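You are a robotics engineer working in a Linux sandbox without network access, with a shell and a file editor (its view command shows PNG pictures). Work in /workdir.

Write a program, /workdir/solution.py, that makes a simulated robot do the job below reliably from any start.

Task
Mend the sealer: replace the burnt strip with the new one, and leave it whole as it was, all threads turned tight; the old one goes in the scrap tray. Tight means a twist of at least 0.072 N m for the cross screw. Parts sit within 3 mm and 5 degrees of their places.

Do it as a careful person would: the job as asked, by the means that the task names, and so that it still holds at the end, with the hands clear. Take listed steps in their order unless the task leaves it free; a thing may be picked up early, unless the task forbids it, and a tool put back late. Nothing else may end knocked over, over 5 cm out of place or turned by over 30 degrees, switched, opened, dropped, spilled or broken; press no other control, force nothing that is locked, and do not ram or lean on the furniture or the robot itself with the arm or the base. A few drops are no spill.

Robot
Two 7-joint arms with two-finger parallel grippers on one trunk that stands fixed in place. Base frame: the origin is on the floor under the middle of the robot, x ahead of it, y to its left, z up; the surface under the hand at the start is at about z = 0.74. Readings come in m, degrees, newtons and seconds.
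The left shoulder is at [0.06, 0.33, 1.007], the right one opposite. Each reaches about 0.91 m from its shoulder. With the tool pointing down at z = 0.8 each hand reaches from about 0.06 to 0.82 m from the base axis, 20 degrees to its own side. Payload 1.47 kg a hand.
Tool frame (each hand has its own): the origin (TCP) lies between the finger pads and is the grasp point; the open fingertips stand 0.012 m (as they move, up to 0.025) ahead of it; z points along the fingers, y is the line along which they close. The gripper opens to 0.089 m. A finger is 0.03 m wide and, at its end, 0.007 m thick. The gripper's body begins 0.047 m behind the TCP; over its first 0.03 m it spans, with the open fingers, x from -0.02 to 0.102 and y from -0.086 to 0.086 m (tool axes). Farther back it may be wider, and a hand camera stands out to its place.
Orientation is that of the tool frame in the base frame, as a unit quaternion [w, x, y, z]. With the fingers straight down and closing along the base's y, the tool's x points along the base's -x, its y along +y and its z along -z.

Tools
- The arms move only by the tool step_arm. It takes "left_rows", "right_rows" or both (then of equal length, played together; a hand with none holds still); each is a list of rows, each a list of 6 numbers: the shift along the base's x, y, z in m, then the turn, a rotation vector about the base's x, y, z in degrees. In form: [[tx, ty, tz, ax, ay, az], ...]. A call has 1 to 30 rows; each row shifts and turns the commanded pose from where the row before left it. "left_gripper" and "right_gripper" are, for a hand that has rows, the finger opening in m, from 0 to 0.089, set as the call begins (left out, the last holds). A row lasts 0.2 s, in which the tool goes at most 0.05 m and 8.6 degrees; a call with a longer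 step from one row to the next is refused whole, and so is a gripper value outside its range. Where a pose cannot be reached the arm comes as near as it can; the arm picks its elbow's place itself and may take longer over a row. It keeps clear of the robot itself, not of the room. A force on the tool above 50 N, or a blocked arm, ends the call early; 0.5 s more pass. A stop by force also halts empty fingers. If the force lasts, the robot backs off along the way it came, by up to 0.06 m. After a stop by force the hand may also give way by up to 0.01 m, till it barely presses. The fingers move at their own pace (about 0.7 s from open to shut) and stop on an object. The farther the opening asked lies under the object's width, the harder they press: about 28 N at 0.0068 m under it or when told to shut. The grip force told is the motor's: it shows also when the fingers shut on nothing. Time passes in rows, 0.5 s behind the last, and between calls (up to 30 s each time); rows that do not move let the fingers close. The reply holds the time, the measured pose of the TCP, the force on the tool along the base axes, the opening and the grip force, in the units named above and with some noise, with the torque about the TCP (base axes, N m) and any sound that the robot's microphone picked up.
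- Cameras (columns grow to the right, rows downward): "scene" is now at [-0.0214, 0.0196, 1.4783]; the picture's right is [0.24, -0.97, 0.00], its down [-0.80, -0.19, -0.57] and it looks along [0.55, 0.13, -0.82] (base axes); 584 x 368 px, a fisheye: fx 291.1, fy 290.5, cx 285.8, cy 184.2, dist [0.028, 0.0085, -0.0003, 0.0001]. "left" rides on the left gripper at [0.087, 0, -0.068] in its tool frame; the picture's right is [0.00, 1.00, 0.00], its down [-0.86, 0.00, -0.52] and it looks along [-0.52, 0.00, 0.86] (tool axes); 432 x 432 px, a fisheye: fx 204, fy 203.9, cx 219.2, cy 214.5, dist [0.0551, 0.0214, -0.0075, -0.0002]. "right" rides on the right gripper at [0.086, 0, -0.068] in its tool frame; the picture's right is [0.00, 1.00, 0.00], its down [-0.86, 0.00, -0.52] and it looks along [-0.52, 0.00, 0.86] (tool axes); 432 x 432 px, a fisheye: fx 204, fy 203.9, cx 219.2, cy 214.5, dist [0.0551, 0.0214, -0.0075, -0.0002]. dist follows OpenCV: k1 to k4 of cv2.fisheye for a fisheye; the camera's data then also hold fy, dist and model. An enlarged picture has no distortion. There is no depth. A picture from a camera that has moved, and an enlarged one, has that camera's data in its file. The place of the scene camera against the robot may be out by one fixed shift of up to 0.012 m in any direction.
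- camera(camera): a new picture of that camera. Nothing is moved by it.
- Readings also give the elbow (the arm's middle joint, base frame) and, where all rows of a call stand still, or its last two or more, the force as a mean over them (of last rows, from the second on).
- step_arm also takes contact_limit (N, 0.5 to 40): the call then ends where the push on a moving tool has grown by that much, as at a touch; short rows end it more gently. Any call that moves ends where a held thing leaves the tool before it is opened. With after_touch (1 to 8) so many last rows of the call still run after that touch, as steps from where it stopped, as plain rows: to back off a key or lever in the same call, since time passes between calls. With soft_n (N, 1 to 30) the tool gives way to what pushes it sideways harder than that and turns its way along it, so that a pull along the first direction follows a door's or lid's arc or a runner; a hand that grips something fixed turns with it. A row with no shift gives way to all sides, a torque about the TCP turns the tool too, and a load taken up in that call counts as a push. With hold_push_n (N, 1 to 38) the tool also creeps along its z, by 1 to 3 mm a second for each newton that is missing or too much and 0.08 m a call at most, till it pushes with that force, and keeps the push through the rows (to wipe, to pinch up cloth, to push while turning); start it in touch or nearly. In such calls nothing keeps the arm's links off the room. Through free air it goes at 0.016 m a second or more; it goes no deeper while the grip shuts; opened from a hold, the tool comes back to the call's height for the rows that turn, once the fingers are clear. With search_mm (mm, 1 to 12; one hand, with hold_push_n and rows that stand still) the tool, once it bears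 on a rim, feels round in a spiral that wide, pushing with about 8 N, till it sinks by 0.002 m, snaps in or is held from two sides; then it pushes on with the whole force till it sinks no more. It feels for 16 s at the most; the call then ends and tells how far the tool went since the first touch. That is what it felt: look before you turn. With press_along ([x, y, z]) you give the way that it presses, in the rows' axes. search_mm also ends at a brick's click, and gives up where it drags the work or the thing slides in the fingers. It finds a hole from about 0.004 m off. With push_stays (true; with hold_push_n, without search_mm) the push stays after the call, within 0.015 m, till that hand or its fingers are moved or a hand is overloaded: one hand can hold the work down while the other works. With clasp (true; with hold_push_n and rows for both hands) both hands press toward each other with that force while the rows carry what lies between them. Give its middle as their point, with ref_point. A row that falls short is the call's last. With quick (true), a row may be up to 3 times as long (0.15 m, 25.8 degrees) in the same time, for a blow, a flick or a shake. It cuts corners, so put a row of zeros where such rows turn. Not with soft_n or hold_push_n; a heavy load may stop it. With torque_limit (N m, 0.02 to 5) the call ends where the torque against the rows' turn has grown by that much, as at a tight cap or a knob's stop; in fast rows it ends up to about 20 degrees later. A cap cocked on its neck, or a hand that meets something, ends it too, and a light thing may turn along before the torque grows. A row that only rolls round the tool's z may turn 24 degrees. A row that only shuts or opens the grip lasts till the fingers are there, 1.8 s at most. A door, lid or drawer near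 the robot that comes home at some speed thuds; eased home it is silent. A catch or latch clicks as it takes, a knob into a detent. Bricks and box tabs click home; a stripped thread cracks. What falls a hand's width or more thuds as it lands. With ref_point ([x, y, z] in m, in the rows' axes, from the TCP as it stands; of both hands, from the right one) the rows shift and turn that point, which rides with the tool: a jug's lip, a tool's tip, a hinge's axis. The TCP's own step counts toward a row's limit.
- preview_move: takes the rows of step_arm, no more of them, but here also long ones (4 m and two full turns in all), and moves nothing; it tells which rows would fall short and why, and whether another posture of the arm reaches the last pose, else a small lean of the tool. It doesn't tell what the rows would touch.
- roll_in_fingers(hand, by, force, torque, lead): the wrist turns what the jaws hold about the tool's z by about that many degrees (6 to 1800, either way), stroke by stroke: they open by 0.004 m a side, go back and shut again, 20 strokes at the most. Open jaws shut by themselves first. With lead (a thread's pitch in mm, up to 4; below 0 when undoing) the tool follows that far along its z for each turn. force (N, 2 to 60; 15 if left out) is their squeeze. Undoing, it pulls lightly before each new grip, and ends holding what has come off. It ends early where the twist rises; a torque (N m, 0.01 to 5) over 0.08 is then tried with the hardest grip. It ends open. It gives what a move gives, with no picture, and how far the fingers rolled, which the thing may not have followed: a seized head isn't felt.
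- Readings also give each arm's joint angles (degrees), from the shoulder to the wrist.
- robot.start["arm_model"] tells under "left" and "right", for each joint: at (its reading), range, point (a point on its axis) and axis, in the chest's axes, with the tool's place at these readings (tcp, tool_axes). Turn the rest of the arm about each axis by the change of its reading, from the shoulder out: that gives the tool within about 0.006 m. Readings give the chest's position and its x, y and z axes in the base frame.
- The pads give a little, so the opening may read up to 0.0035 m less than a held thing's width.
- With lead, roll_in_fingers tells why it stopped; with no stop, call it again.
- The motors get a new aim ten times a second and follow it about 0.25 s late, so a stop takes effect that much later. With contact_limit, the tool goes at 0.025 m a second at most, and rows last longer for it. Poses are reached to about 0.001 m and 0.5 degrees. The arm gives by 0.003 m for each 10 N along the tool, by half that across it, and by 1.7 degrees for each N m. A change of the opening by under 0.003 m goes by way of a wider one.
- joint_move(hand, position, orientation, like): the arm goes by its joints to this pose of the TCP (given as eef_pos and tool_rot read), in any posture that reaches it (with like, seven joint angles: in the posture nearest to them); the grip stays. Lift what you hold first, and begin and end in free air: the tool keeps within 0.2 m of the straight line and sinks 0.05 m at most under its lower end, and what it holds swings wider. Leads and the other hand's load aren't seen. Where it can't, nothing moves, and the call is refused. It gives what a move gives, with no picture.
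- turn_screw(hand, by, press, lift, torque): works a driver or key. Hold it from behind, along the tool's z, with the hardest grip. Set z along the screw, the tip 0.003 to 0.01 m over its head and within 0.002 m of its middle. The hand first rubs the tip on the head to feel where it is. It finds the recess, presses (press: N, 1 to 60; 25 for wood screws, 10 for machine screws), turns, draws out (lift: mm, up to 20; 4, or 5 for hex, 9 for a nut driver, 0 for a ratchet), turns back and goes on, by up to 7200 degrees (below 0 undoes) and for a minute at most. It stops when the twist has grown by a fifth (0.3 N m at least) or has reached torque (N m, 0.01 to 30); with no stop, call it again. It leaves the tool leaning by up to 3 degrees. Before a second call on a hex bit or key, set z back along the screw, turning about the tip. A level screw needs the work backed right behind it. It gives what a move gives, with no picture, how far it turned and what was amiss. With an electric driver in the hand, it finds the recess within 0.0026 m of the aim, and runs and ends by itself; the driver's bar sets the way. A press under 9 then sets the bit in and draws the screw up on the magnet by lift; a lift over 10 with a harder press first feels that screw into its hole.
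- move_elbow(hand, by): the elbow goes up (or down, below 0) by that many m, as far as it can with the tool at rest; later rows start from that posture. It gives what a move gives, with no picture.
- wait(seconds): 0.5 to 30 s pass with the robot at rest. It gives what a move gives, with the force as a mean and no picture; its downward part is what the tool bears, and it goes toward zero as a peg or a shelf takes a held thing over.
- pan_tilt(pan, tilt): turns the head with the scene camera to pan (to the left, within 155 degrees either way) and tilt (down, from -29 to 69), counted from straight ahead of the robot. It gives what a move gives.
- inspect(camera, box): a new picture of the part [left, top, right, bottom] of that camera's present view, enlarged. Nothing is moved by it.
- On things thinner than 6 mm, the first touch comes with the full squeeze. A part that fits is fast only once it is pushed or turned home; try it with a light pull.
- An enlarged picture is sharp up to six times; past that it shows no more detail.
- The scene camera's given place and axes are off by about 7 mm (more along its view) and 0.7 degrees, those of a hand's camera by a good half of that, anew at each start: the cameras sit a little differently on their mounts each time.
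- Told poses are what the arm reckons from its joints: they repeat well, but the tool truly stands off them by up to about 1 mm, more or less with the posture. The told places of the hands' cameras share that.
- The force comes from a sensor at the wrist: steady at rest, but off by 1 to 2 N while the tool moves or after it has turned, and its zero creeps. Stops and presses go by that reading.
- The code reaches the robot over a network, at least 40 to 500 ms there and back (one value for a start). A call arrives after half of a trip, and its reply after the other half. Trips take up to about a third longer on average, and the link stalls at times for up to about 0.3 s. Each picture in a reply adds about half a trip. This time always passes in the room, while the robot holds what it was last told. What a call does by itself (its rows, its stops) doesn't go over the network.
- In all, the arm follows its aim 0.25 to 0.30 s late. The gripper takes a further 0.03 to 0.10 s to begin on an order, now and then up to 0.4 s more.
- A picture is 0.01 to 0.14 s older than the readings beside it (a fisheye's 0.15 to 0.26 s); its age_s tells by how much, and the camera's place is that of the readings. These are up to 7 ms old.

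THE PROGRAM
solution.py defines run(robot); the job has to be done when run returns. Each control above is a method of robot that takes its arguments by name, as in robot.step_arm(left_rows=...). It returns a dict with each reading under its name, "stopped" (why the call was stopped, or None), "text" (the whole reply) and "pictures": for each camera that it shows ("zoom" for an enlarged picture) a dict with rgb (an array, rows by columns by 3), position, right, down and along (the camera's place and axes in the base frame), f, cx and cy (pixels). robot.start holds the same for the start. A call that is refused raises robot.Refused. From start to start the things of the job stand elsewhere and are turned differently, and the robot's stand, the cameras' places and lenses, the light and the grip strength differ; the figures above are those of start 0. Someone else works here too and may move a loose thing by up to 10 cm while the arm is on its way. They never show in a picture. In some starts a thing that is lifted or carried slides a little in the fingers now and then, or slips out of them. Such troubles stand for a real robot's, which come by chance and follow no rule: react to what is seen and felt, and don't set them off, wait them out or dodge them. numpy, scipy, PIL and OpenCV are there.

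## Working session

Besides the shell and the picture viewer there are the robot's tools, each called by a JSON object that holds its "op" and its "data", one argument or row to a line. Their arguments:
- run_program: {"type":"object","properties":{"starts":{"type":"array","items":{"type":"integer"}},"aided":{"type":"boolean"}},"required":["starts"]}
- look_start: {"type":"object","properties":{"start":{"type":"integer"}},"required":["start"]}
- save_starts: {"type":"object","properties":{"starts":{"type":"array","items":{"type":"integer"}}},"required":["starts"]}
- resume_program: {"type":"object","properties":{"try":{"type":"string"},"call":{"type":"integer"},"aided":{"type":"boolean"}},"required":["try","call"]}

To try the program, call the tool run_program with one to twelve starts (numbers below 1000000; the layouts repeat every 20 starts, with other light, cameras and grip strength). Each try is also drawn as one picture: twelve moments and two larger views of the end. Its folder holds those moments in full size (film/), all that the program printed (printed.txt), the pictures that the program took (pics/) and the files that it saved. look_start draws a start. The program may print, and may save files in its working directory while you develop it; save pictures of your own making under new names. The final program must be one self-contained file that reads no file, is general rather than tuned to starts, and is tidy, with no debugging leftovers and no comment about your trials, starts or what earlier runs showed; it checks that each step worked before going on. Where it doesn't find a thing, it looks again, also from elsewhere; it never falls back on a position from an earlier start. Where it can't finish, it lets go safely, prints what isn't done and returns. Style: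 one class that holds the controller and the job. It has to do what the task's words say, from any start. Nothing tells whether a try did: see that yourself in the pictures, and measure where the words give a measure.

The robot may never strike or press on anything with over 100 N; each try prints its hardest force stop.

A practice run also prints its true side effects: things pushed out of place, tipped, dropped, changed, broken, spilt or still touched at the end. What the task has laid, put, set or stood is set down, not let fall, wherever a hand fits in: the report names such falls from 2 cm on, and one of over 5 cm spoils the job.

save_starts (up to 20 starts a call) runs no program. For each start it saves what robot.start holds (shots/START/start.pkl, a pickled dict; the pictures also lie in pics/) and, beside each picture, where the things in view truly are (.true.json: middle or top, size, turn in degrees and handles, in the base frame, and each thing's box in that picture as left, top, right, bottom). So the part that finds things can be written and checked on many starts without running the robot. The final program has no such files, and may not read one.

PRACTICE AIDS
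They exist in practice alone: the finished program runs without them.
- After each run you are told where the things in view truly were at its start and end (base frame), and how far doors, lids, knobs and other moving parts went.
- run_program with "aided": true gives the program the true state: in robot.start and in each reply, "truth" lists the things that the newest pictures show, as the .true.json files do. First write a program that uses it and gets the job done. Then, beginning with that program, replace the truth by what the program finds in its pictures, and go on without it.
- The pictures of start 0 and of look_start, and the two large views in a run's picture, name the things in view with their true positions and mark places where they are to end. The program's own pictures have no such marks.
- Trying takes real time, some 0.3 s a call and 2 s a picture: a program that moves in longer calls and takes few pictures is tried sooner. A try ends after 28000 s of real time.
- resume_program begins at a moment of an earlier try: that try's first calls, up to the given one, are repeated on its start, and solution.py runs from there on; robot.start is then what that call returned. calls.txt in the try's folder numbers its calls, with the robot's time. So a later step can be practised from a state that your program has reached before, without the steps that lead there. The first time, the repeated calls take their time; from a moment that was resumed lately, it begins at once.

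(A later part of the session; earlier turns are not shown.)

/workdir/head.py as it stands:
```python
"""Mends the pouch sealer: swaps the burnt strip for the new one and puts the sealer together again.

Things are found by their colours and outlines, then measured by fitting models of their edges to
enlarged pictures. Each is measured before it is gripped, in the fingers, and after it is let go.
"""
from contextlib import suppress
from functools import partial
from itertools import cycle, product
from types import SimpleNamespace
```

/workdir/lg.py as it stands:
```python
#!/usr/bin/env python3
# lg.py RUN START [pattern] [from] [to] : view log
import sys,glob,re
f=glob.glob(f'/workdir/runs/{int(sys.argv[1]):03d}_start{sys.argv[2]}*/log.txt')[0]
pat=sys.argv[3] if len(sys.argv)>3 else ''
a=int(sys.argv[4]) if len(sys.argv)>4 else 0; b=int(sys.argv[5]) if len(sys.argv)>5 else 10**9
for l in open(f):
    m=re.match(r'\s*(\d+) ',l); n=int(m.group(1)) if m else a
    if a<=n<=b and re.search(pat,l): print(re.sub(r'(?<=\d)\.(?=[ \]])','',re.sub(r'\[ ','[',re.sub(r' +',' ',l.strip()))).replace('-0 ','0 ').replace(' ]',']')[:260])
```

```bash
cd /workdir; ./lg.py 038 203 "step_|joint|TROUBLE|STEP|DRIVER|SLIP|fit.* driver" 205 300 | cut -c1-190
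```

```text
205 259 step_ r 1 [263.4 -330.2 780.4] [-2.8 -2.9 -90.3] F [0.0, -0.1, 0.0] w 42.8
206 260 step_ r 1 [263.4 -330.3 780.4] [-2.8 -2.9 -90.3] F [0.2, -0.4, -0.2] w 27.2
207 262 step_ r 5 [262.8 -330.3 798.8] [-2.8 -2.9 -90.3] F [-0.1, 0.3, -1.0] w 27.2
208 263 step_ r 3 [262.7 -330.6 828.9] [-2.8 -3.1 -90.4] F [-0.1, -0.1, -1.1] w 27.2
209 269 step_ r 26 [417.1 -249.3 950.5] [0.1 -0.1 89.9] F [-0.1, 0.0, -0.9] w 27.2 [18, -19, -5, 139, -2, 60, 104]
213 270 fit47 driver H 0.99 moved [-0.38 -0.16 0.46 0.28 0.07 -0.08] at [14.63 -193.13 121.63 -0.12 0.19 179.89]
214 273 step_ r 7 [487.2 -57.5 923.6] [35.2 -35.4 84.9] F [-0.4, -0.2, -0.6] w 27.2
215 274 step_ l 1 [329.5 499.5 1050] [-0.1 0.1 89.9] F [-0.2, -0.3, 0.1] w 65.6
216 278 step_ l 16 [486.5 67.2 1027.6] [-0.2 -68.5 -166.2] F [1.8, 1.2, -2.3] w 65.6 [52, -6, -35, 123, 48, 57, -8]
217 283 step_ l 25 [486.5 -2.8 957.6] [0 68.4 166.5] F [0.1, 0.2, 0.2] w 65.6 [55, 5, -30, 123, 62, 49, -16]
218 286 step_ l 11 [486.3 -17 942.8] [0 68.4 166.5] F [0.0, -0.2, -0.1] w 65.6
219 287 step_ l 1 [486.4 -17 943.1] [0 68.6 166.4] F [-0.2, -0.4, 0.5] w 28.8
220 288 step_ r 1 [486.6 -57.2 924.3] [35.2 -35.4 84.9] F [0.0, 0.0, 0.1] w 57.2
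221 290 step_ r 7 [486.5 -128.4 994.5] [35.2 -35.4 84.9] F [0.1, 0.0, 0.4] w 57.2
222 292 step_ r 7 [417.2 -250.1 950.7] [0 -0.4 89.8] F [0.0, 0.0, 0.3] w 57.2
223 298 step_ r 26 [328.6 -499.6 1049.5] [-0.1 -0.1 -90.3] F [0.0, 0.1, 0.1] w 57.2 [41, -57, -46, 129, -37, 96, -82]
224 302 step_ l 15 [481.7 -8 954.5] [-0.5 0.1 90] F [-2.1, -1.2, 1.5] w 28.8 [66, 16, -31, 102, 9, 64, -58]
225 305 step_ l 23 [481.5 -8 910.1] [-0.3 0.3 90.2] F [-0.3, 0.5, 0.3] w 28.8 [65, 18, -29, 106, 11, 58, -59] stopped in row 14 (left hand): TOUCH;
226 307 step_ l 4 [481.4 -7.3 960.5] [-0.1 -0.1 90.1] F [0.3, -0.2, -1.2] w 28.8
230 308 fit48 driver H 0.97 moved [0.73 0.03 -0.17 0.56 0 -0.02] at [79.71 12.56 140.44 -68.99 -69.09 69.54]
230 308 DRIVER True tip [-0.1 1.3 158.1] lean [-0.1 0.6] w 28.8
231 309 step_ l 2 [482 -7.5 979.7] [-0.1 -0.1 90.1] F [0.0, 0.0, -1.1] w 28.8
232 311 step_ l 6 [404.2 -137.4 1009.1] [-0.1 -0.1 90.2] F [0.5, 0.0, -1.0] w 28.8
238 314 step_ l 3 [404.2 -137.6 998.6] [0 -0.1 89.7] F [0.2, 0.1, -0.9] w 28.8
239 316 step_ l 8 [404.4 -137.5 984.6] [-0.1 -0.1 89.6] F [0.0, -0.1, -0.7] w 28.8
241 378 step_ l 8 [402.1 -137.4 1011.3] [-0.4 0.5 -82.5] F [-0.2, -0.2, -0.9] w 28.8
242 384 step_ l 27 [482.7 -7.8 976] [-0.1 0.3 90.3] F [-0.2, 0.5, -1.5] w 28.8 [49, 14, -12, 99, 3, 68, -53]
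243 385 step_ l 5 [483.3 -8.3 956.3] [0 0.4 89.7] F [-0.1, 0.3, -0.6] w 28.8
244 389 step_ l 23 [483.8 -8.1 909.2] [0 0.4 89.7] F [0.1, 0.0, 0.3] w 28.8 [48, 17, -11, 105, 4, 58, -54] stopped in row 14 (left hand): TOUCH;
245 390 step_ l 4 [483.3 -8.9 959] [0.1 0.3 89.7] F [0.2, -0.2, -1.0] w 29.2
249 391 fit51 driver H 0.55 moved [-7.76 -0.14 -0.31 -0.31 0 2.81] at [82.28 3.06 140.45 -71.34 -67.34 71.46]
249 391 DRIVER True tip [15.2 0.2 156.9] lean [2.7 0.2] w 29.2
250 394 step_ l 1 [483.4 -8.8 969.3] [0 0.4 89.7] F [0.2, -0.2, -1.2] w 29.2
251 395 step_ l 5 [402.6 -122.7 1009.8] [0.5 0 90.2] F [0.1, 0.1, -0.3] w 29.6
257 398 step_ l 3 [401.4 -125.3 1008.8] [-0.1 0.1 90] F [-2.6, -1.4, 11.2] w 29.6
257 398 TROUBLE the left arm fell short of its aim
258 399 step_ r 1 [329.9 -499.6 1049.6] [-0.1 -0.1 -89.7] F [0.0, 0.3, -0.2] w 57.2
259 401 step_ l 6 [482.8 9.2 954.4] [0.1 0 90] F [-0.2, -0.1, -0.8] w 29.2
259 401 TROUBLE the left arm fell short of its aim
260 402 step_ l 1 [483.8 5.2 954.9] [0.1 -0.1 90.2] F [0.0, -0.1, -0.9] w 29.2
261 403 step_ l 23 [483.8 4.9 945.2] [0.1 -0.1 90.2] F [-0.4, 0.0, 0.5] w 29.2 [45, 14, -8, 104, 2, 63, -54] stopped in row 5 (left hand): TOUCH;
262 405 step_ l 4 [482.8 5.7 994.6] [0.3 -0.1 90.2] F [-0.1, 0.0, -1.1] w 29.2
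266 406 fit54 driver H 0.08 moved [-2.32 0 0.07 0.36 0.01 -7.38] at [81.13 13.58 140.11 -65.35 -71.02 66.13]
266 406 fit55 driver H 0.12 moved [-0.05 -30.06 0.1 0.29 -0.02 -4.17] at [81.22 17.25 170.03 -67.75 -69.64 68.5]
266 406 DRIVER False tip [16.9 0.3 193.1] lean [2.7 0.2] w 29.2
267 410 step_ l 2 [483.1 8.3 990.1] [0.1 0 90.2] F [0.1, -0.1, -0.8] w 29.2
268 413 step_ l 23 [483.2 7.1 945.2] [0.1 -0.1 90.2] F [-0.4, 0.0, 0.4] w 29.2 [44, 13, -7, 104, 2, 63, -54] stopped in row 14 (left hand): TOUCH;
269 414 step_ l 4 [482.7 8.6 995.4] [0.3 -0.1 90.2] F [-0.2, 0.2, -0.9] w 29.2
273 415 fit56 driver H 0.05 moved [-1.89 0.05 0.09 -2.31 -0.01 -5.97] at [81.18 17 140.3 -68.28 -72.38 65.95]
273 415 fit57 driver H 0.18 moved [6.1 -23.01 -0.05 0.32 0 -2.03] at [81.42 26.06 162.97 -69.3 -68.57 70.07]
273 415 DRIVER False tip [16.9 0.3 193.1] lean [2.7 0.2] w 29.2
274 424 step_ r 26 [419 -250 950.8] [-0.1 0.1 89.8] F [0.4, 0.0, 0.0] w 57.2 [15, -19, -3, 139, -1, 60, 103]
275 427 step_ l 14 [479.8 9.6 979.5] [3.6 67.8 165.4] F [2.1, 1.3, -3.7] w 29.2
276 428 step_ l 2 [480.2 8.7 969.9] [3.4 67.8 165.4] F [0.0, -0.1, -0.9] w 29.2
280 430 fit58 driver H 0.26 moved [-6.54 -0.23 0.22 3.44 0.01 8.51] at [91.93 1.63 125.82 5.58 61.16 -160.75]
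280 430 fit59 driver H 0.75 moved [16.66 -16.52 0.04 -0.87 0.26 -39.25] at [68.66 13.29 137.06 18.65 -55.92 131.21]
281 433 step_ r 1 [418.9 -250 950.7] [-0.1 0.1 90] F [0.1, 0.2, -0.3] w 66.4
282 436 step_ r 9 [447 -111.5 1011.7] [42.2 -21.1 48] F [0.1, 0.0, 0.2] w 66.4
283 441 step_ r 25 [448.3 -40.8 943.1] [42 -21.4 48] F [-0.1, -3.6, 2.6] w 66.8 [29, -4, -6, 136, 63, 46, 107]
284 443 step_ r 1 [451.2 -47.5 943.4] [42.1 -21.7 46.8] F [2.5, -12.7, 2.2] w 0.0
284 443 TROUBLE the right hand missed the driver
285 444 step_ r 1 [447.9 -45.1 944.3] [42 -21.7 47.4] F [-3.0, -11.0, 5.1] w 12.0
286 447 step_ r 13 [445.6 -75.8 976.8] [42.4 -21.4 47.7] F [-0.4, 0.1, 0.1] w 12.0
287 453 step_ r 30 [334.6 -486.6 1049.5] [-2.3 1.4 -96.1] F [-0.2, -0.1, -0.7] w 12.0 [20, -40, -35, 130, -22, 87, -90]
288 454 step_ r 1 [330.9 -499.5 1050.6] [0.1 0 -89.8] F [-0.1, -0.2, -0.4] w 12.0
289 455 step_ l 2 [479.9 8.7 996.7] [3.9 67.4 165.6] F [-0.3, 0.2, -0.5] w 28.4
289 455 TROUBLE the left arm fell short of its aim
```

View /workdir/runs/038_start203/film.png

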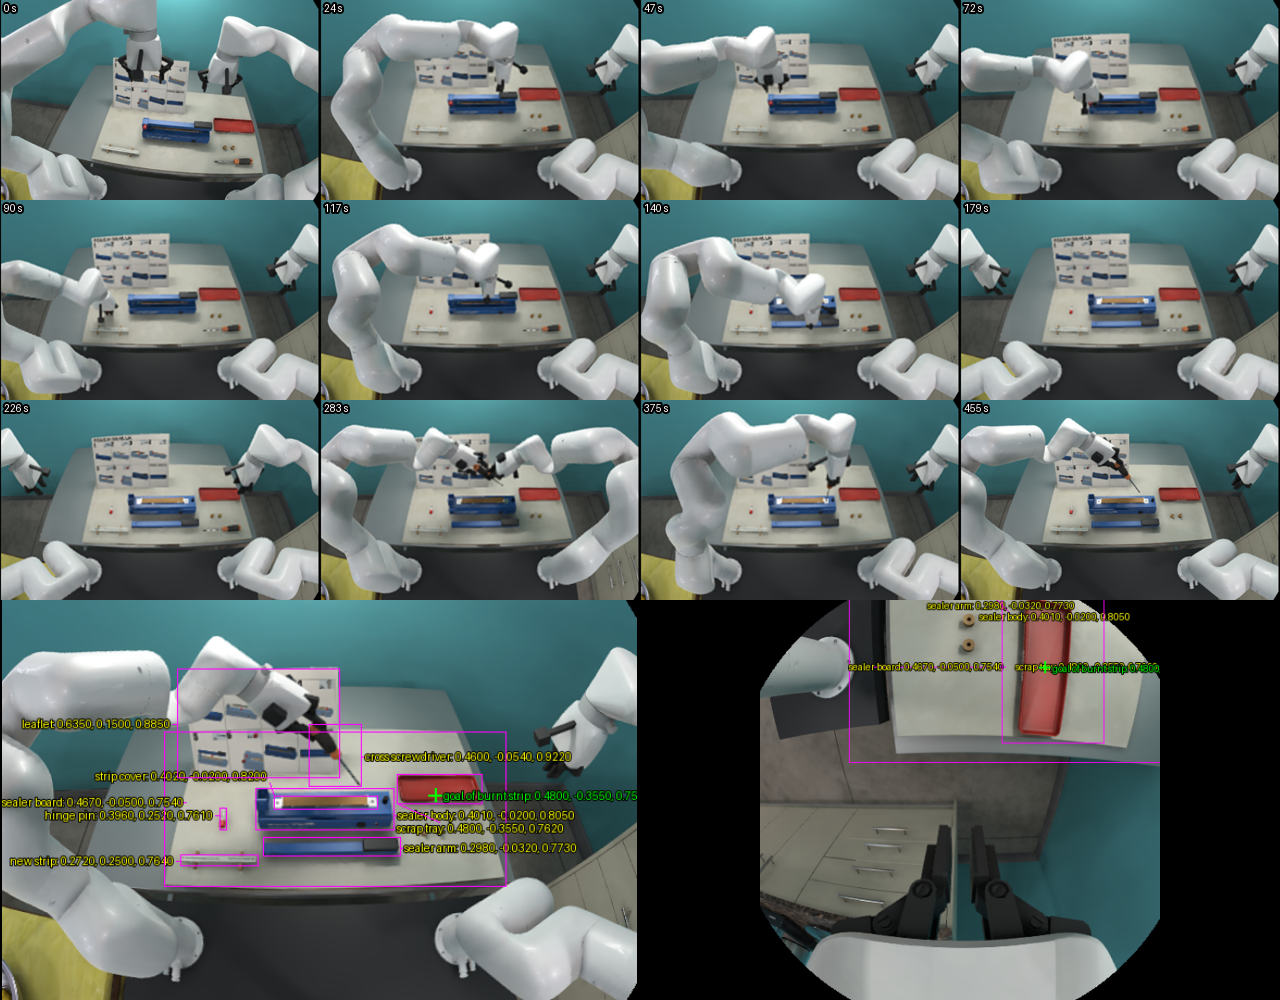

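```bash
cd /workdir; wc -l head.py vis.py parts.py job.py; sed -n 1,420p job.py
```

```text
   10 head.py
  448 vis.py
  154 parts.py
 1148 job.py
 1760 total


# ---------------------------------------------------------------- the job

BOARD_TOP, TABLE_TOP = 0.752, 0.74
SIDE = {"left": 1, "right": -1}
OTHER = {"left": "right", "right": "left"}
DOWN = turn(y=180)
POSTURE = [20, -30, -20, 120, -10, 80, -70]
TWIST = 0.12
TRIES, PATIENCE = 6, 1800

# How far a thing may lie from where it is believed to be (mm, degrees): as a rule, and at most.
# The axes are the thing's own with z up, or the tool's if it is held.
AT_REST = (4, 4, 0.7, 0.25, 0, 3), (15, 15, 0, 0, 0, 9)
ASKEW = (4, 4, 4, 2, 4, 3), (14, 14, 16, 12, 0, 6)
STEADY = (1.2, 1.2, 0.5, 0.12, 0, 0.15), (3, 3, 0, 0, 0, 0)
IN_HOLE = (0.4, 0.4, 3, 0, 0, 0), (0, 0, 5, 0, 0, 0)
FROM_AFAR = (10, 10, 10, 0.7, 0.7, 3), (40, 24, 0, 0, 0, 5)
IN_FINGERS = (3, 0.4, 0.6, 0.7, 2, 0.7), (12, 0, 12, 3, 10, 3)
END_ON = (3, 0.4, 0.3, 1.5, 4, 0), (5, 0, 0, 3, 10, 0)
SLIPPING = (5, 0.4, 5, 1.5, 5, 0.7), (25, 0, 35, 0, 40, 0)

# Where things are laid down meanwhile: x and y (mm) and the turn, in the sealer's axes.
PARKING = {"pin": (-20, 275, -90), "arm": (-105, 0, 0), "cover": (140, -180, 0), "driver": (-110, -380, 0),
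           "new strip": (-155, 0, 0), "burnt strip": (-155, 0, 0), "left screw": (90, 0, 0), "right screw": (90, 0, 0)}

# How the parts go in (mm): the last stretch, how short of its end and how far off they may seem, and the way to a wall.
FITTING = {"strip": ((0, 0, 10), 3.3, 2.5, (0, 0, 0)), "cover": ((0, 0, 13), 3.3, 2.5, (0, 0, 0)),
           "screw": ((0, 0, 10), 2.3, 6.5, (0, 0, 0)), "arm": ((0, 0, 28), 3.3, 5.5, (0, 5, 0)),
           "pin": ((0, -48, 0), 2.0, 2.3, (0, 0, 0))}
FEELING = [0.55 * k ** 0.5 * np.array([np.cos(2.4 * k), np.sin(2.4 * k)]) for k in range(14)]
BENEATH = {"pin": "arm", "cover": "new strip", "left screw": "cover"}

# The driver: where the hands meet over the sealer, the left and the right hand's grip on it, and its tip.
MEETING = shift(0.085, -0.02, 0.94) @ turn(z=180) @ turn(x=-45)
FROM_BEHIND = shift(y=-24 * MM) @ turn(x=-90) @ turn(z=180)
BY_NECK = shift(0, 38 * MM, 16 * MM) @ turn(z=-90) @ DOWN
BIT = shift(y=152.5 * MM)


class Job:
    """Holds the controller and does the job. A step that goes wrong raises RuntimeError and is tried anew."""

    def __init__(self, robot):
        self.robot = robot
        self.things = {name: SimpleNamespace(name=name, kind=model, doubt=STEADY if name == "body" else AT_REST,
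                                             pose=None, last=None, rested=None, bound=None,
                                             hand=None, grip=None, width=0, proper=True, balked=0)
                       for name, model in KINDS.items()}
        self.reading, self.tool, self.settled = {}, {}, True
        self.offset = {hand: np.zeros(3) for hand in SIDE}
        self.note(robot.start)
        self.aim = dict(self.tool)
        self.cameras = {name: make_view(picture) for name, picture in robot.start["pictures"].items()}
        self.mount = {hand: inv(self.tool[hand]) @ self.cameras[hand]["told"] for hand in SIDE}
        self.shoulder = {hand: np.add(robot.start["chest position"], robot.start["arm_model"][hand]["point"][0])
                         for hand in SIDE}
        self.correction = {}
        self.threaded = {"right screw": 0, "left screw": 0}
        self.misses = 0
        self.blocked = []
        self.pans = cycle((0, 14, -14))
        self.anchor = self.driver_home = None

    def steps(self):
        return [("find the sealer", self.find_sealer),
                ("pull the hinge pin", lambda: self.park("left", "pin", "left")),
                ("lift off the arm", lambda: self.park("left", "arm", "left")),
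                ("find the tools", self.find_tools),
                ("undo the right screw", lambda: self.undo("right screw")),
                ("undo the left screw", lambda: self.undo("left screw")),
                ("lay the driver down", self.put_driver_back),
                ("take out the right screw", lambda: self.take_out("right screw")),
                ("take out the left screw", lambda: self.take_out("left screw")),
                ("lift off the cover", lambda: self.park("right", "cover", "right")),
                ("lay the burnt strip in the scrap tray", self.scrap),
                ("set the new strip on its pegs", lambda: self.install("left", "new strip")),
                ("set the cover on", lambda: self.install("right", "cover")),
                ("set the left screw in", lambda: self.install("right", "left screw")),
                ("set the right screw in", lambda: self.install("right", "right screw")),
                ("tighten the left screw", lambda: self.tighten("left screw")),
                ("tighten the right screw", lambda: self.tighten("right screw")),
                ("put the driver back", self.put_driver_back),
                ("set the arm in its fork", lambda: self.install("left", "arm")),
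                ("push the hinge pin in", lambda: self.install("left", "pin")),
                ("clear the hands", self.clear_hands)]

    def run(self):
        steps = self.steps()
        for number, (title, step) in enumerate(steps):
            trouble = self.attempt(title, step)
            if trouble:
                self.let_go()
                print(f"Gave up: {trouble}. Not done: {'; '.join(title for title, _ in steps[number:])}.")
                return
        print("The sealer is mended.")

    def attempt(self, title, step):
        """Tries a step a few times; gives the last trouble, or None once it has worked."""
        trouble, begun = None, self.reading["time_s"]
        for _ in range(TRIES):
            try:
                if trouble:
                    self.recover()
                step()
                return None
            except (RuntimeError, self.robot.Refused) as error:
                trouble = str(error)
                print(f"Trying to {title}: {trouble}.")
            if self.reading["time_s"] > begun + PATIENCE:
                break
        return trouble

    # ------------------------------------------------------------ the controller

    def call(self, control, **arguments):
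        reply = getattr(self.robot, control)(**arguments)
        self.note(reply)
        return reply

    def note(self, reply):
        """Takes in the readings, and notices a thing that has left the fingers."""
        self.reading.update({key: value for key, value in reply.items() if key != "pictures"})
        for hand in SIDE:
            if hand + "_eef_pos" in reply:
                pose = shift(*reply[hand + "_eef_pos"] + self.offset[hand])
                pose[:3, :3] = Rotation.from_quat(np.roll(reply[hand + "_tool_rot"], -1)).as_matrix()
                self.set_tool(hand, pose)
                thing = self.held(hand)
                if thing and self.opening(hand) < 0.45 * thing.width:
                    self.lose(thing)

    def set_tool(self, hand, pose):
        self.tool[hand] = pose
        thing = self.held(hand)
        if thing:
            thing.pose = pose @ inv(thing.grip)

    def held(self, hand):
        return next((thing for thing in self.things.values() if thing.hand == hand), None)

    def lose(self, thing):
        thing.last, thing.pose, thing.hand, thing.doubt = thing.pose, None, None, AT_REST

    def opening(self, hand):
        return self.reading[hand + "_opening"] / MM

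    def act(self, side, control, **arguments):
        """A call that moves one hand; it must not cost either hand what it holds."""
        held = [thing for thing in self.things.values() if thing.hand]
        reply = self.call(control, **arguments)
        self.settled = control == "wait"
        if reply["stopped"] or control not in ("step_arm", "wait") or "hold_push_n" in arguments:
            self.aim[side] = self.tool[side]
        for thing in held:
            if not thing.hand:
                raise RuntimeError(f"the {thing.name} slipped out of the fingers")
        return reply

    def stay(self, hand, **options):
        self.act(hand, "step_arm", **{hand + "_rows": [[0.0] * 6]}, **options)

    def set_fingers(self, hand, opening):
        self.stay(hand, **{hand + "_gripper": min(opening, 89) * MM})

    def spin(self, hand, goal):
        """The turn to the goal: the long way round where the wrist cannot go the short one."""
        short = rotvec(goal @ inv(self.aim[hand]))
        now = self.swivel(hand, self.aim[hand])
        now += 360 * round((self.reading[hand + "_joint angles"][6] - POSTURE[6] - now) / 360)
        wound = abs(SIDE[hand] * (self.swivel(hand, goal) - now) - short[2]) > 180
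        return short - 360 * unit(short) if wound and abs(short[2]) > 0.8 * np.linalg.norm(short) > 20 else short

    def glide(self, hand, goal, pace=0.03, touch=None, exact=True):
        """A straight move by rows of 'pace' m. With 'touch' (N) it tells whether a touch has ended it.

        Rows count from the commanded pose, which the tool follows in small jumps; so that pose is tracked.
        """
        way, spin = goal[:3, 3] - self.aim[hand][:3, 3], self.spin(hand, goal)
        count = int(max(np.linalg.norm(way) / pace, np.linalg.norm(spin) / min(400 * pace, 7))) + 1
        row = [float(value) for value in np.r_[way, spin] / count]
        options = {"contact_limit": touch} if touch else {}
        for done in range(0, count, 30):
            stop = self.act(hand, "step_arm", **{hand + "_rows": [row] * min(30, count - done)}, **options)["stopped"]
            if stop and "held thing" in stop:
                return self.glide(hand, goal, pace, touch, exact)
            if stop and touch and "force" in stop:
                return True
            if stop:
                raise RuntimeError(f"the {hand} arm stopped ({stop})")
        miss = apart(goal, self.tool[hand])
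        if np.linalg.norm(miss[:3]) > 6 or np.linalg.norm(miss[3:]) > 4:
            self.aim[hand] = self.tool[hand]
            if exact:
                raise RuntimeError(f"the {hand} arm fell short of its aim")
        else:
            self.aim[hand] = nudge(goal, 0.25 * miss)
        return False

    def pull(self, hand, goal, force=13):
        """A slow move with a limited force, tried a few times; tells whether it got there."""
        return not all(self.glide(hand, goal, 0.004, touch=force, exact=False) for _ in range(3))

    def back_off(self, hand, by):
        if not self.pull(hand, self.aim[hand] @ shift(z=-by)):
            raise RuntimeError(f"the {hand} hand is held fast")

    def bumps(self, points, margin, but=()):
        return any(touches(apply(inv(thing.pose), points), thing.kind.form, margin) for thing in self.things.values()
                   if thing.pose is not None and thing.name not in but)

    def travel(self, hand, goal):
        """Goes to the goal on a straight line, whose ends are raised no more than it takes to clear everything."""
        start, thing = self.aim[hand], self.held(hand)
        points = filling(gripper(self.opening(hand), camera=True))
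        if thing:
            points = np.vstack([points, apply(inv(thing.grip), filling(thing.kind.form))])
        way, spin = goal[:3, 3] - start[:3, 3], self.spin(hand, goal)

        def clear(heights):
            for share in np.linspace(0, 1, 3 + int(np.linalg.norm(way) / 0.02 + np.linalg.norm(spin) / 8)):
                pose = turn(*spin * share) @ start
                pose[:3, 3] = *(start[:2, 3] + way[:2] * share), np.interp(share, (0, 1), heights)
                placed = apply(pose, points)
                if placed[:, 2].min() < BOARD_TOP + 0.04 or self.bumps(placed, 0.012, [thing.name] if thing else []):
                    return False
            return True

        if np.linalg.norm(way[:2]) > 0.004 or np.linalg.norm(spin) > 3:
            heights = np.array([start[2, 3], goal[2, 3]])
            while heights.min() < 1.15 and not clear(heights):
                heights = np.maximum(heights, heights.min() + 0.01)
            if heights[0] > start[2, 3]:
                self.glide(hand, raised(start, heights[0] - start[2, 3]), 0.015)
            self.glide(hand, raised(goal, heights[1] - goal[2, 3]))
        if np.abs(apart(self.aim[hand], goal)).max() > 0.7 and self.glide(hand, goal, 0.005, touch=8):
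            raise RuntimeError(f"the {hand} hand has met something on its way")

    def relax(self, hand, goal):
        """Travels to a goal in free air, and there brings the elbow back if it has wandered."""
        self.travel(hand, goal)
        if abs(self.reading[hand + "_joint angles"][0] - POSTURE[0]) > 22:
            like = [*POSTURE[:6], float(POSTURE[6] + self.swivel(hand, goal))]
            quaternion = np.roll(Rotation.from_matrix(goal[:3, :3]).as_quat(), 1).tolist()
            with suppress(self.robot.Refused):
                self.act(hand, "joint_move", hand=hand, position=goal[:3, 3].tolist(), orientation=quaternion, like=like)

    def unwind(self, hand):
        """Relaxes an arm high over the board if its shoulder has turned far."""
        if abs(self.reading[hand + "_joint angles"][0] - 30) > 60:
            self.relax(hand, self.on_board(-40, 150 * SIDE[hand], 90 * SIDE[hand], 340) @ DOWN)

    def stand_by(self, hand):
        """Takes an empty hand out of the way."""
        if not self.held(hand):
            self.relax(hand, shift(0.33, 0.5 * SIDE[hand], 1.05) @ turn(z=90 * SIDE[hand]) @ DOWN)

    @staticmethod
    def swivel(hand, pose):
        """How far the wrist has to turn from its usual stand, in which the camera is on the inner side."""
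        return (SIDE[hand] * heading(pose) + 40) % 360 - 130

    def reaches(self, hand, pose):
        x, y, z = apply(pose, (0, 0, -0.27)) - self.shoulder[hand]
        return (np.hypot(x, y) > 0.195 and np.linalg.norm([x, y, max(z, 0.2)]) < 0.72
                and -SIDE[hand] * y < min(2.7 * x, 0.63) and -100 < self.swivel(hand, pose) < 200)

    def on_board(self, x, y, angle=0.0, z=0.0):
        """A pose on the board, from mm and degrees in the sealer's axes."""
        return self.things["body"].pose @ shift(x * MM, y * MM, (z - DECK_HEIGHT) * MM) @ turn(z=angle)

    def over_board(self, points, margin=0):
        """Which of the points lie over the board, that many mm from its edge."""
        places, (low, high) = apply(inv(self.things["body"].pose), points)[:, :2] / MM, np.transpose(BOARD)
        return ((places > low + margin) & (places < high - margin)).all(1)

    def sunk(self, thing, pose, share):
        """Tells whether a thing, shrunk to that share, would reach into the board, the table or another thing."""
        points = apply(pose, filling(thing.kind.form, share))
        floor = np.where(self.over_board(points), BOARD_TOP, TABLE_TOP) - 0.003
        return (points[:, 2] < floor).any() or self.bumps(points, -0.001, [thing.name])

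    # ------------------------------------------------------------ seeing

    def camera_pose(self, camera):
        told = self.tool[camera] @ self.mount[camera] if camera in SIDE else self.cameras[camera]["told"]
        return nudge(told, self.correction.get(camera, np.zeros(6)))

    def snap(self, camera, point=None, size=None):
        """A picture: the whole view, or an enlarged one of 'size' m round a point (None if out of view)."""
        if not self.settled:
            self.act(camera, "wait", seconds=0.5)
        if point is None:
            view = self.cameras[camera] = make_view(self.call("camera", camera=camera)["pictures"][camera])
        else:
            whole, near = self.cameras[camera], apply(inv(self.camera_pose(camera)), point)
            middle, (rows, columns) = project(whole, near), whole["image"].shape[:2]
            if near[2] < 0.02 or not inside(whole, middle, 8):
                return None
            half = np.clip(whole["lens"]["f"] * size / 2 / np.linalg.norm(near), 30, 0.33 * rows)
            middle = np.clip(middle, half, (columns - half, rows - half))
            box = [int(value) for value in np.r_[middle - half, middle + half]]
            view = make_view(self.call("inspect", camera=camera, box=box)["pictures"]["zoom"])
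        if camera in SIDE:
            view["told"] = shift(*self.offset[camera]) @ view["told"]
            self.set_tool(camera, view["told"] @ inv(self.mount[camera]))
        view["pose"] = self.camera_pose(camera)
        view["hands"] = [(gripper(self.opening(hand), hand != camera), self.tool[hand]) for hand in SIDE]
        return view

    def covers(self, view, but, margin=0.0):
        """What may hide a thing in a view: the hands and the other things."""
        others = [(thing.kind.form, thing.pose, margin - 0.3 * MM) for thing in self.things.values()
                  if thing.pose is not None and thing is not but]
        hands = [(form, pose, margin + 0.3 * MM) for form, pose in view["hands"]]
        return [(form, inv(view["pose"]) @ pose, grown) for form, pose, grown in hands + others]

    def look(self, hand, *things):
        """Enlarged pictures of the things' telling spots, and the whole view if a thing is long."""
        views = [self.snap(hand)] if any(len(thing.kind.spots) > 1 for thing in things) else []
        palm = gripper(89)["solids"][:1]
        for thing in things:
            for *spot, size in thing.kind.spots:
                point = apply(thing.pose, np.multiply(spot, MM))
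                if not hidden(apply(inv(self.tool[hand]), [point]), self.mount[hand][:3, 3], palm, 0)[0]:
                    views.append(self.snap(hand, point, size * MM))
        return [view for view in views if view]

    def match(self, thing, views, doubt, span):
        """The pose near the believed one in which a thing best matches the views, and its mark.

        A picture tells depth poorly, so a thing whose height is well known keeps it, and its tilt.
        """
        terms = [(view, thing.kind.form, inv(view["pose"]) @ thing.pose, self.covers(view, thing)) for view in views]
        axes = ((2, 1, 0), (0, 2, 1), (0, 1, 2))[np.abs(thing.pose[2, :3]).argmax()]
        if thing.hand:
            axes = np.abs(thing.grip[:3, :3]).argmax(1)
        order = np.r_[axes, np.add(axes, 3)]
        by, mark = best_nudge(terms, np.take(doubt, order), np.take(span, order),
                              *(0.88, 0.12) if thing.hand else (SURE, 0.05))
        pose = thing.pose @ by
        if doubt[2] < 1 and not thing.hand:
            pose[:3, :3] = (turn(z=rotvec(pose @ inv(thing.pose))[2]) @ thing.pose)[:3, :3]
            pose[2, 3] = thing.pose[2, 3]
        return pose, mark

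    def measure(self, thing, views, doubt=None, least=PASSABLE):
        """Brings a thing's pose up to date; tells whether it was seen. Even the sealer may have been shifted."""
        pose, mark = self.match(thing, views, *doubt or thing.doubt)
        if mark < least:
            if thing.name == "body" and not doubt and self.measure(thing, views, AT_REST, SURE):
                self.anchor = thing.pose
                return True
            return False
        if thing.hand:
            thing.grip = inv(pose) @ self.tool[thing.hand]
        self.move(thing, pose)
        return True

    def check_grip(self, thing, views):
        """Measures a held thing and tells whether it was seen. One that has slid far needs a new grip."""
        if self.measure(thing, views):
            return True
        thing.proper = False
        return self.measure(thing, views, SLIPPING, SURE)

    def move(self, thing, pose):
        """Corrects a thing's pose; what is on the sealer or fixed beside it follows the sealer's."""
        if thing.name == "body":
            for name in PLACES:
                part = self.things[name]
                if not part.hand and self.in_place(part, 7):
                    part.pose = pose @ inv(thing.pose) @ part.pose
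            self.things["fixtures"].pose = pose
        thing.pose = pose

    def in_place(self, thing, within):
        if thing.pose is None:
            return False
        place = self.things["body"].pose @ PLACES[thing.name]
        ways = either_way(place) if thing.kind.grip[3] == 0 else [place]
        offs = [np.linalg.norm(np.reshape(apart(way, thing.pose), (2, 3)), axis=1) for way in ways]
        return any(off[0] < within and off[1] < 2 + within for off in offs)

    def guesses(self, thing, views, supports):
        """Where the views suggest that a thing lies on one of the supports: its footing there, likeliest first."""
        model, found = thing.kind, []
        cell = np.clip(min((half for _, half, _, _ in model.paint), default=0) / 6, 1.5, 4)
        for support, area in supports:
            for view in filter(None, views):
                level, covers = raised(support, model.top * MM), self.covers(view, thing, min(0.6 * model.top, 5) * MM)
                found += [(score, support @ shift(x, y) @ turn(z=angle))
                          for score, x, y, angle in sightings(view, model.paint, level, area, cell, covers)]
        found.sort(key=lambda one: -one[0])
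        footings = [footing for score, footing in found if score > max(0.45, 0.55 * found[0][0])]
        return [footing for rank, footing in enumerate(footings)
                if all(np.abs(apart(better, footing)).max() > 4 for better in footings[:rank])][:5 if model.paint else 8]

    def settle(self, thing, footing, lie, eye):
        """How a thing that seems from the eye to have that footing would come to rest on what is beneath it."""
        ray = eye - raised(footing, thing.kind.top * MM)[:3, 3]
        poses = (shift(*ray * (height - footing[2, 3]) / ray[2]) @ footing @ turn(x=tilt) @ lie
                 for height in np.arange(TABLE_TOP, BOARD_TOP + 0.12, 0.003)
                 for tilt in (0, 5, -5, 10, -10, 16, -16, 24, -24, 34, -34))
        return next((pose for pose in poses if not self.sunk(thing, pose, 1.0)), footing @ lie)

    def haunts(self, thing):
        """Where a thing lay before and where it was bound for; the pin may also stick half in the hinge."""
        poses = [pose for pose in (thing.rested, thing.bound) if pose is not None]
        if thing.name == "pin":
            poses.append(self.things["body"].pose @ PLACES["pin"] @ shift(y=-25 * MM))
        return poses

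    def expected(self, thing, pose):
        return any(np.linalg.norm(apart(known, pose)[:3]) < 13 and known[:3, 2] @ pose[:3, 2] > 0.85
                   for known in self.haunts(thing))

    def notions(self, thing, hand, point):
        """How a thing may lie near a point, likeliest first: each time a few rival poses, and their doubt.
```

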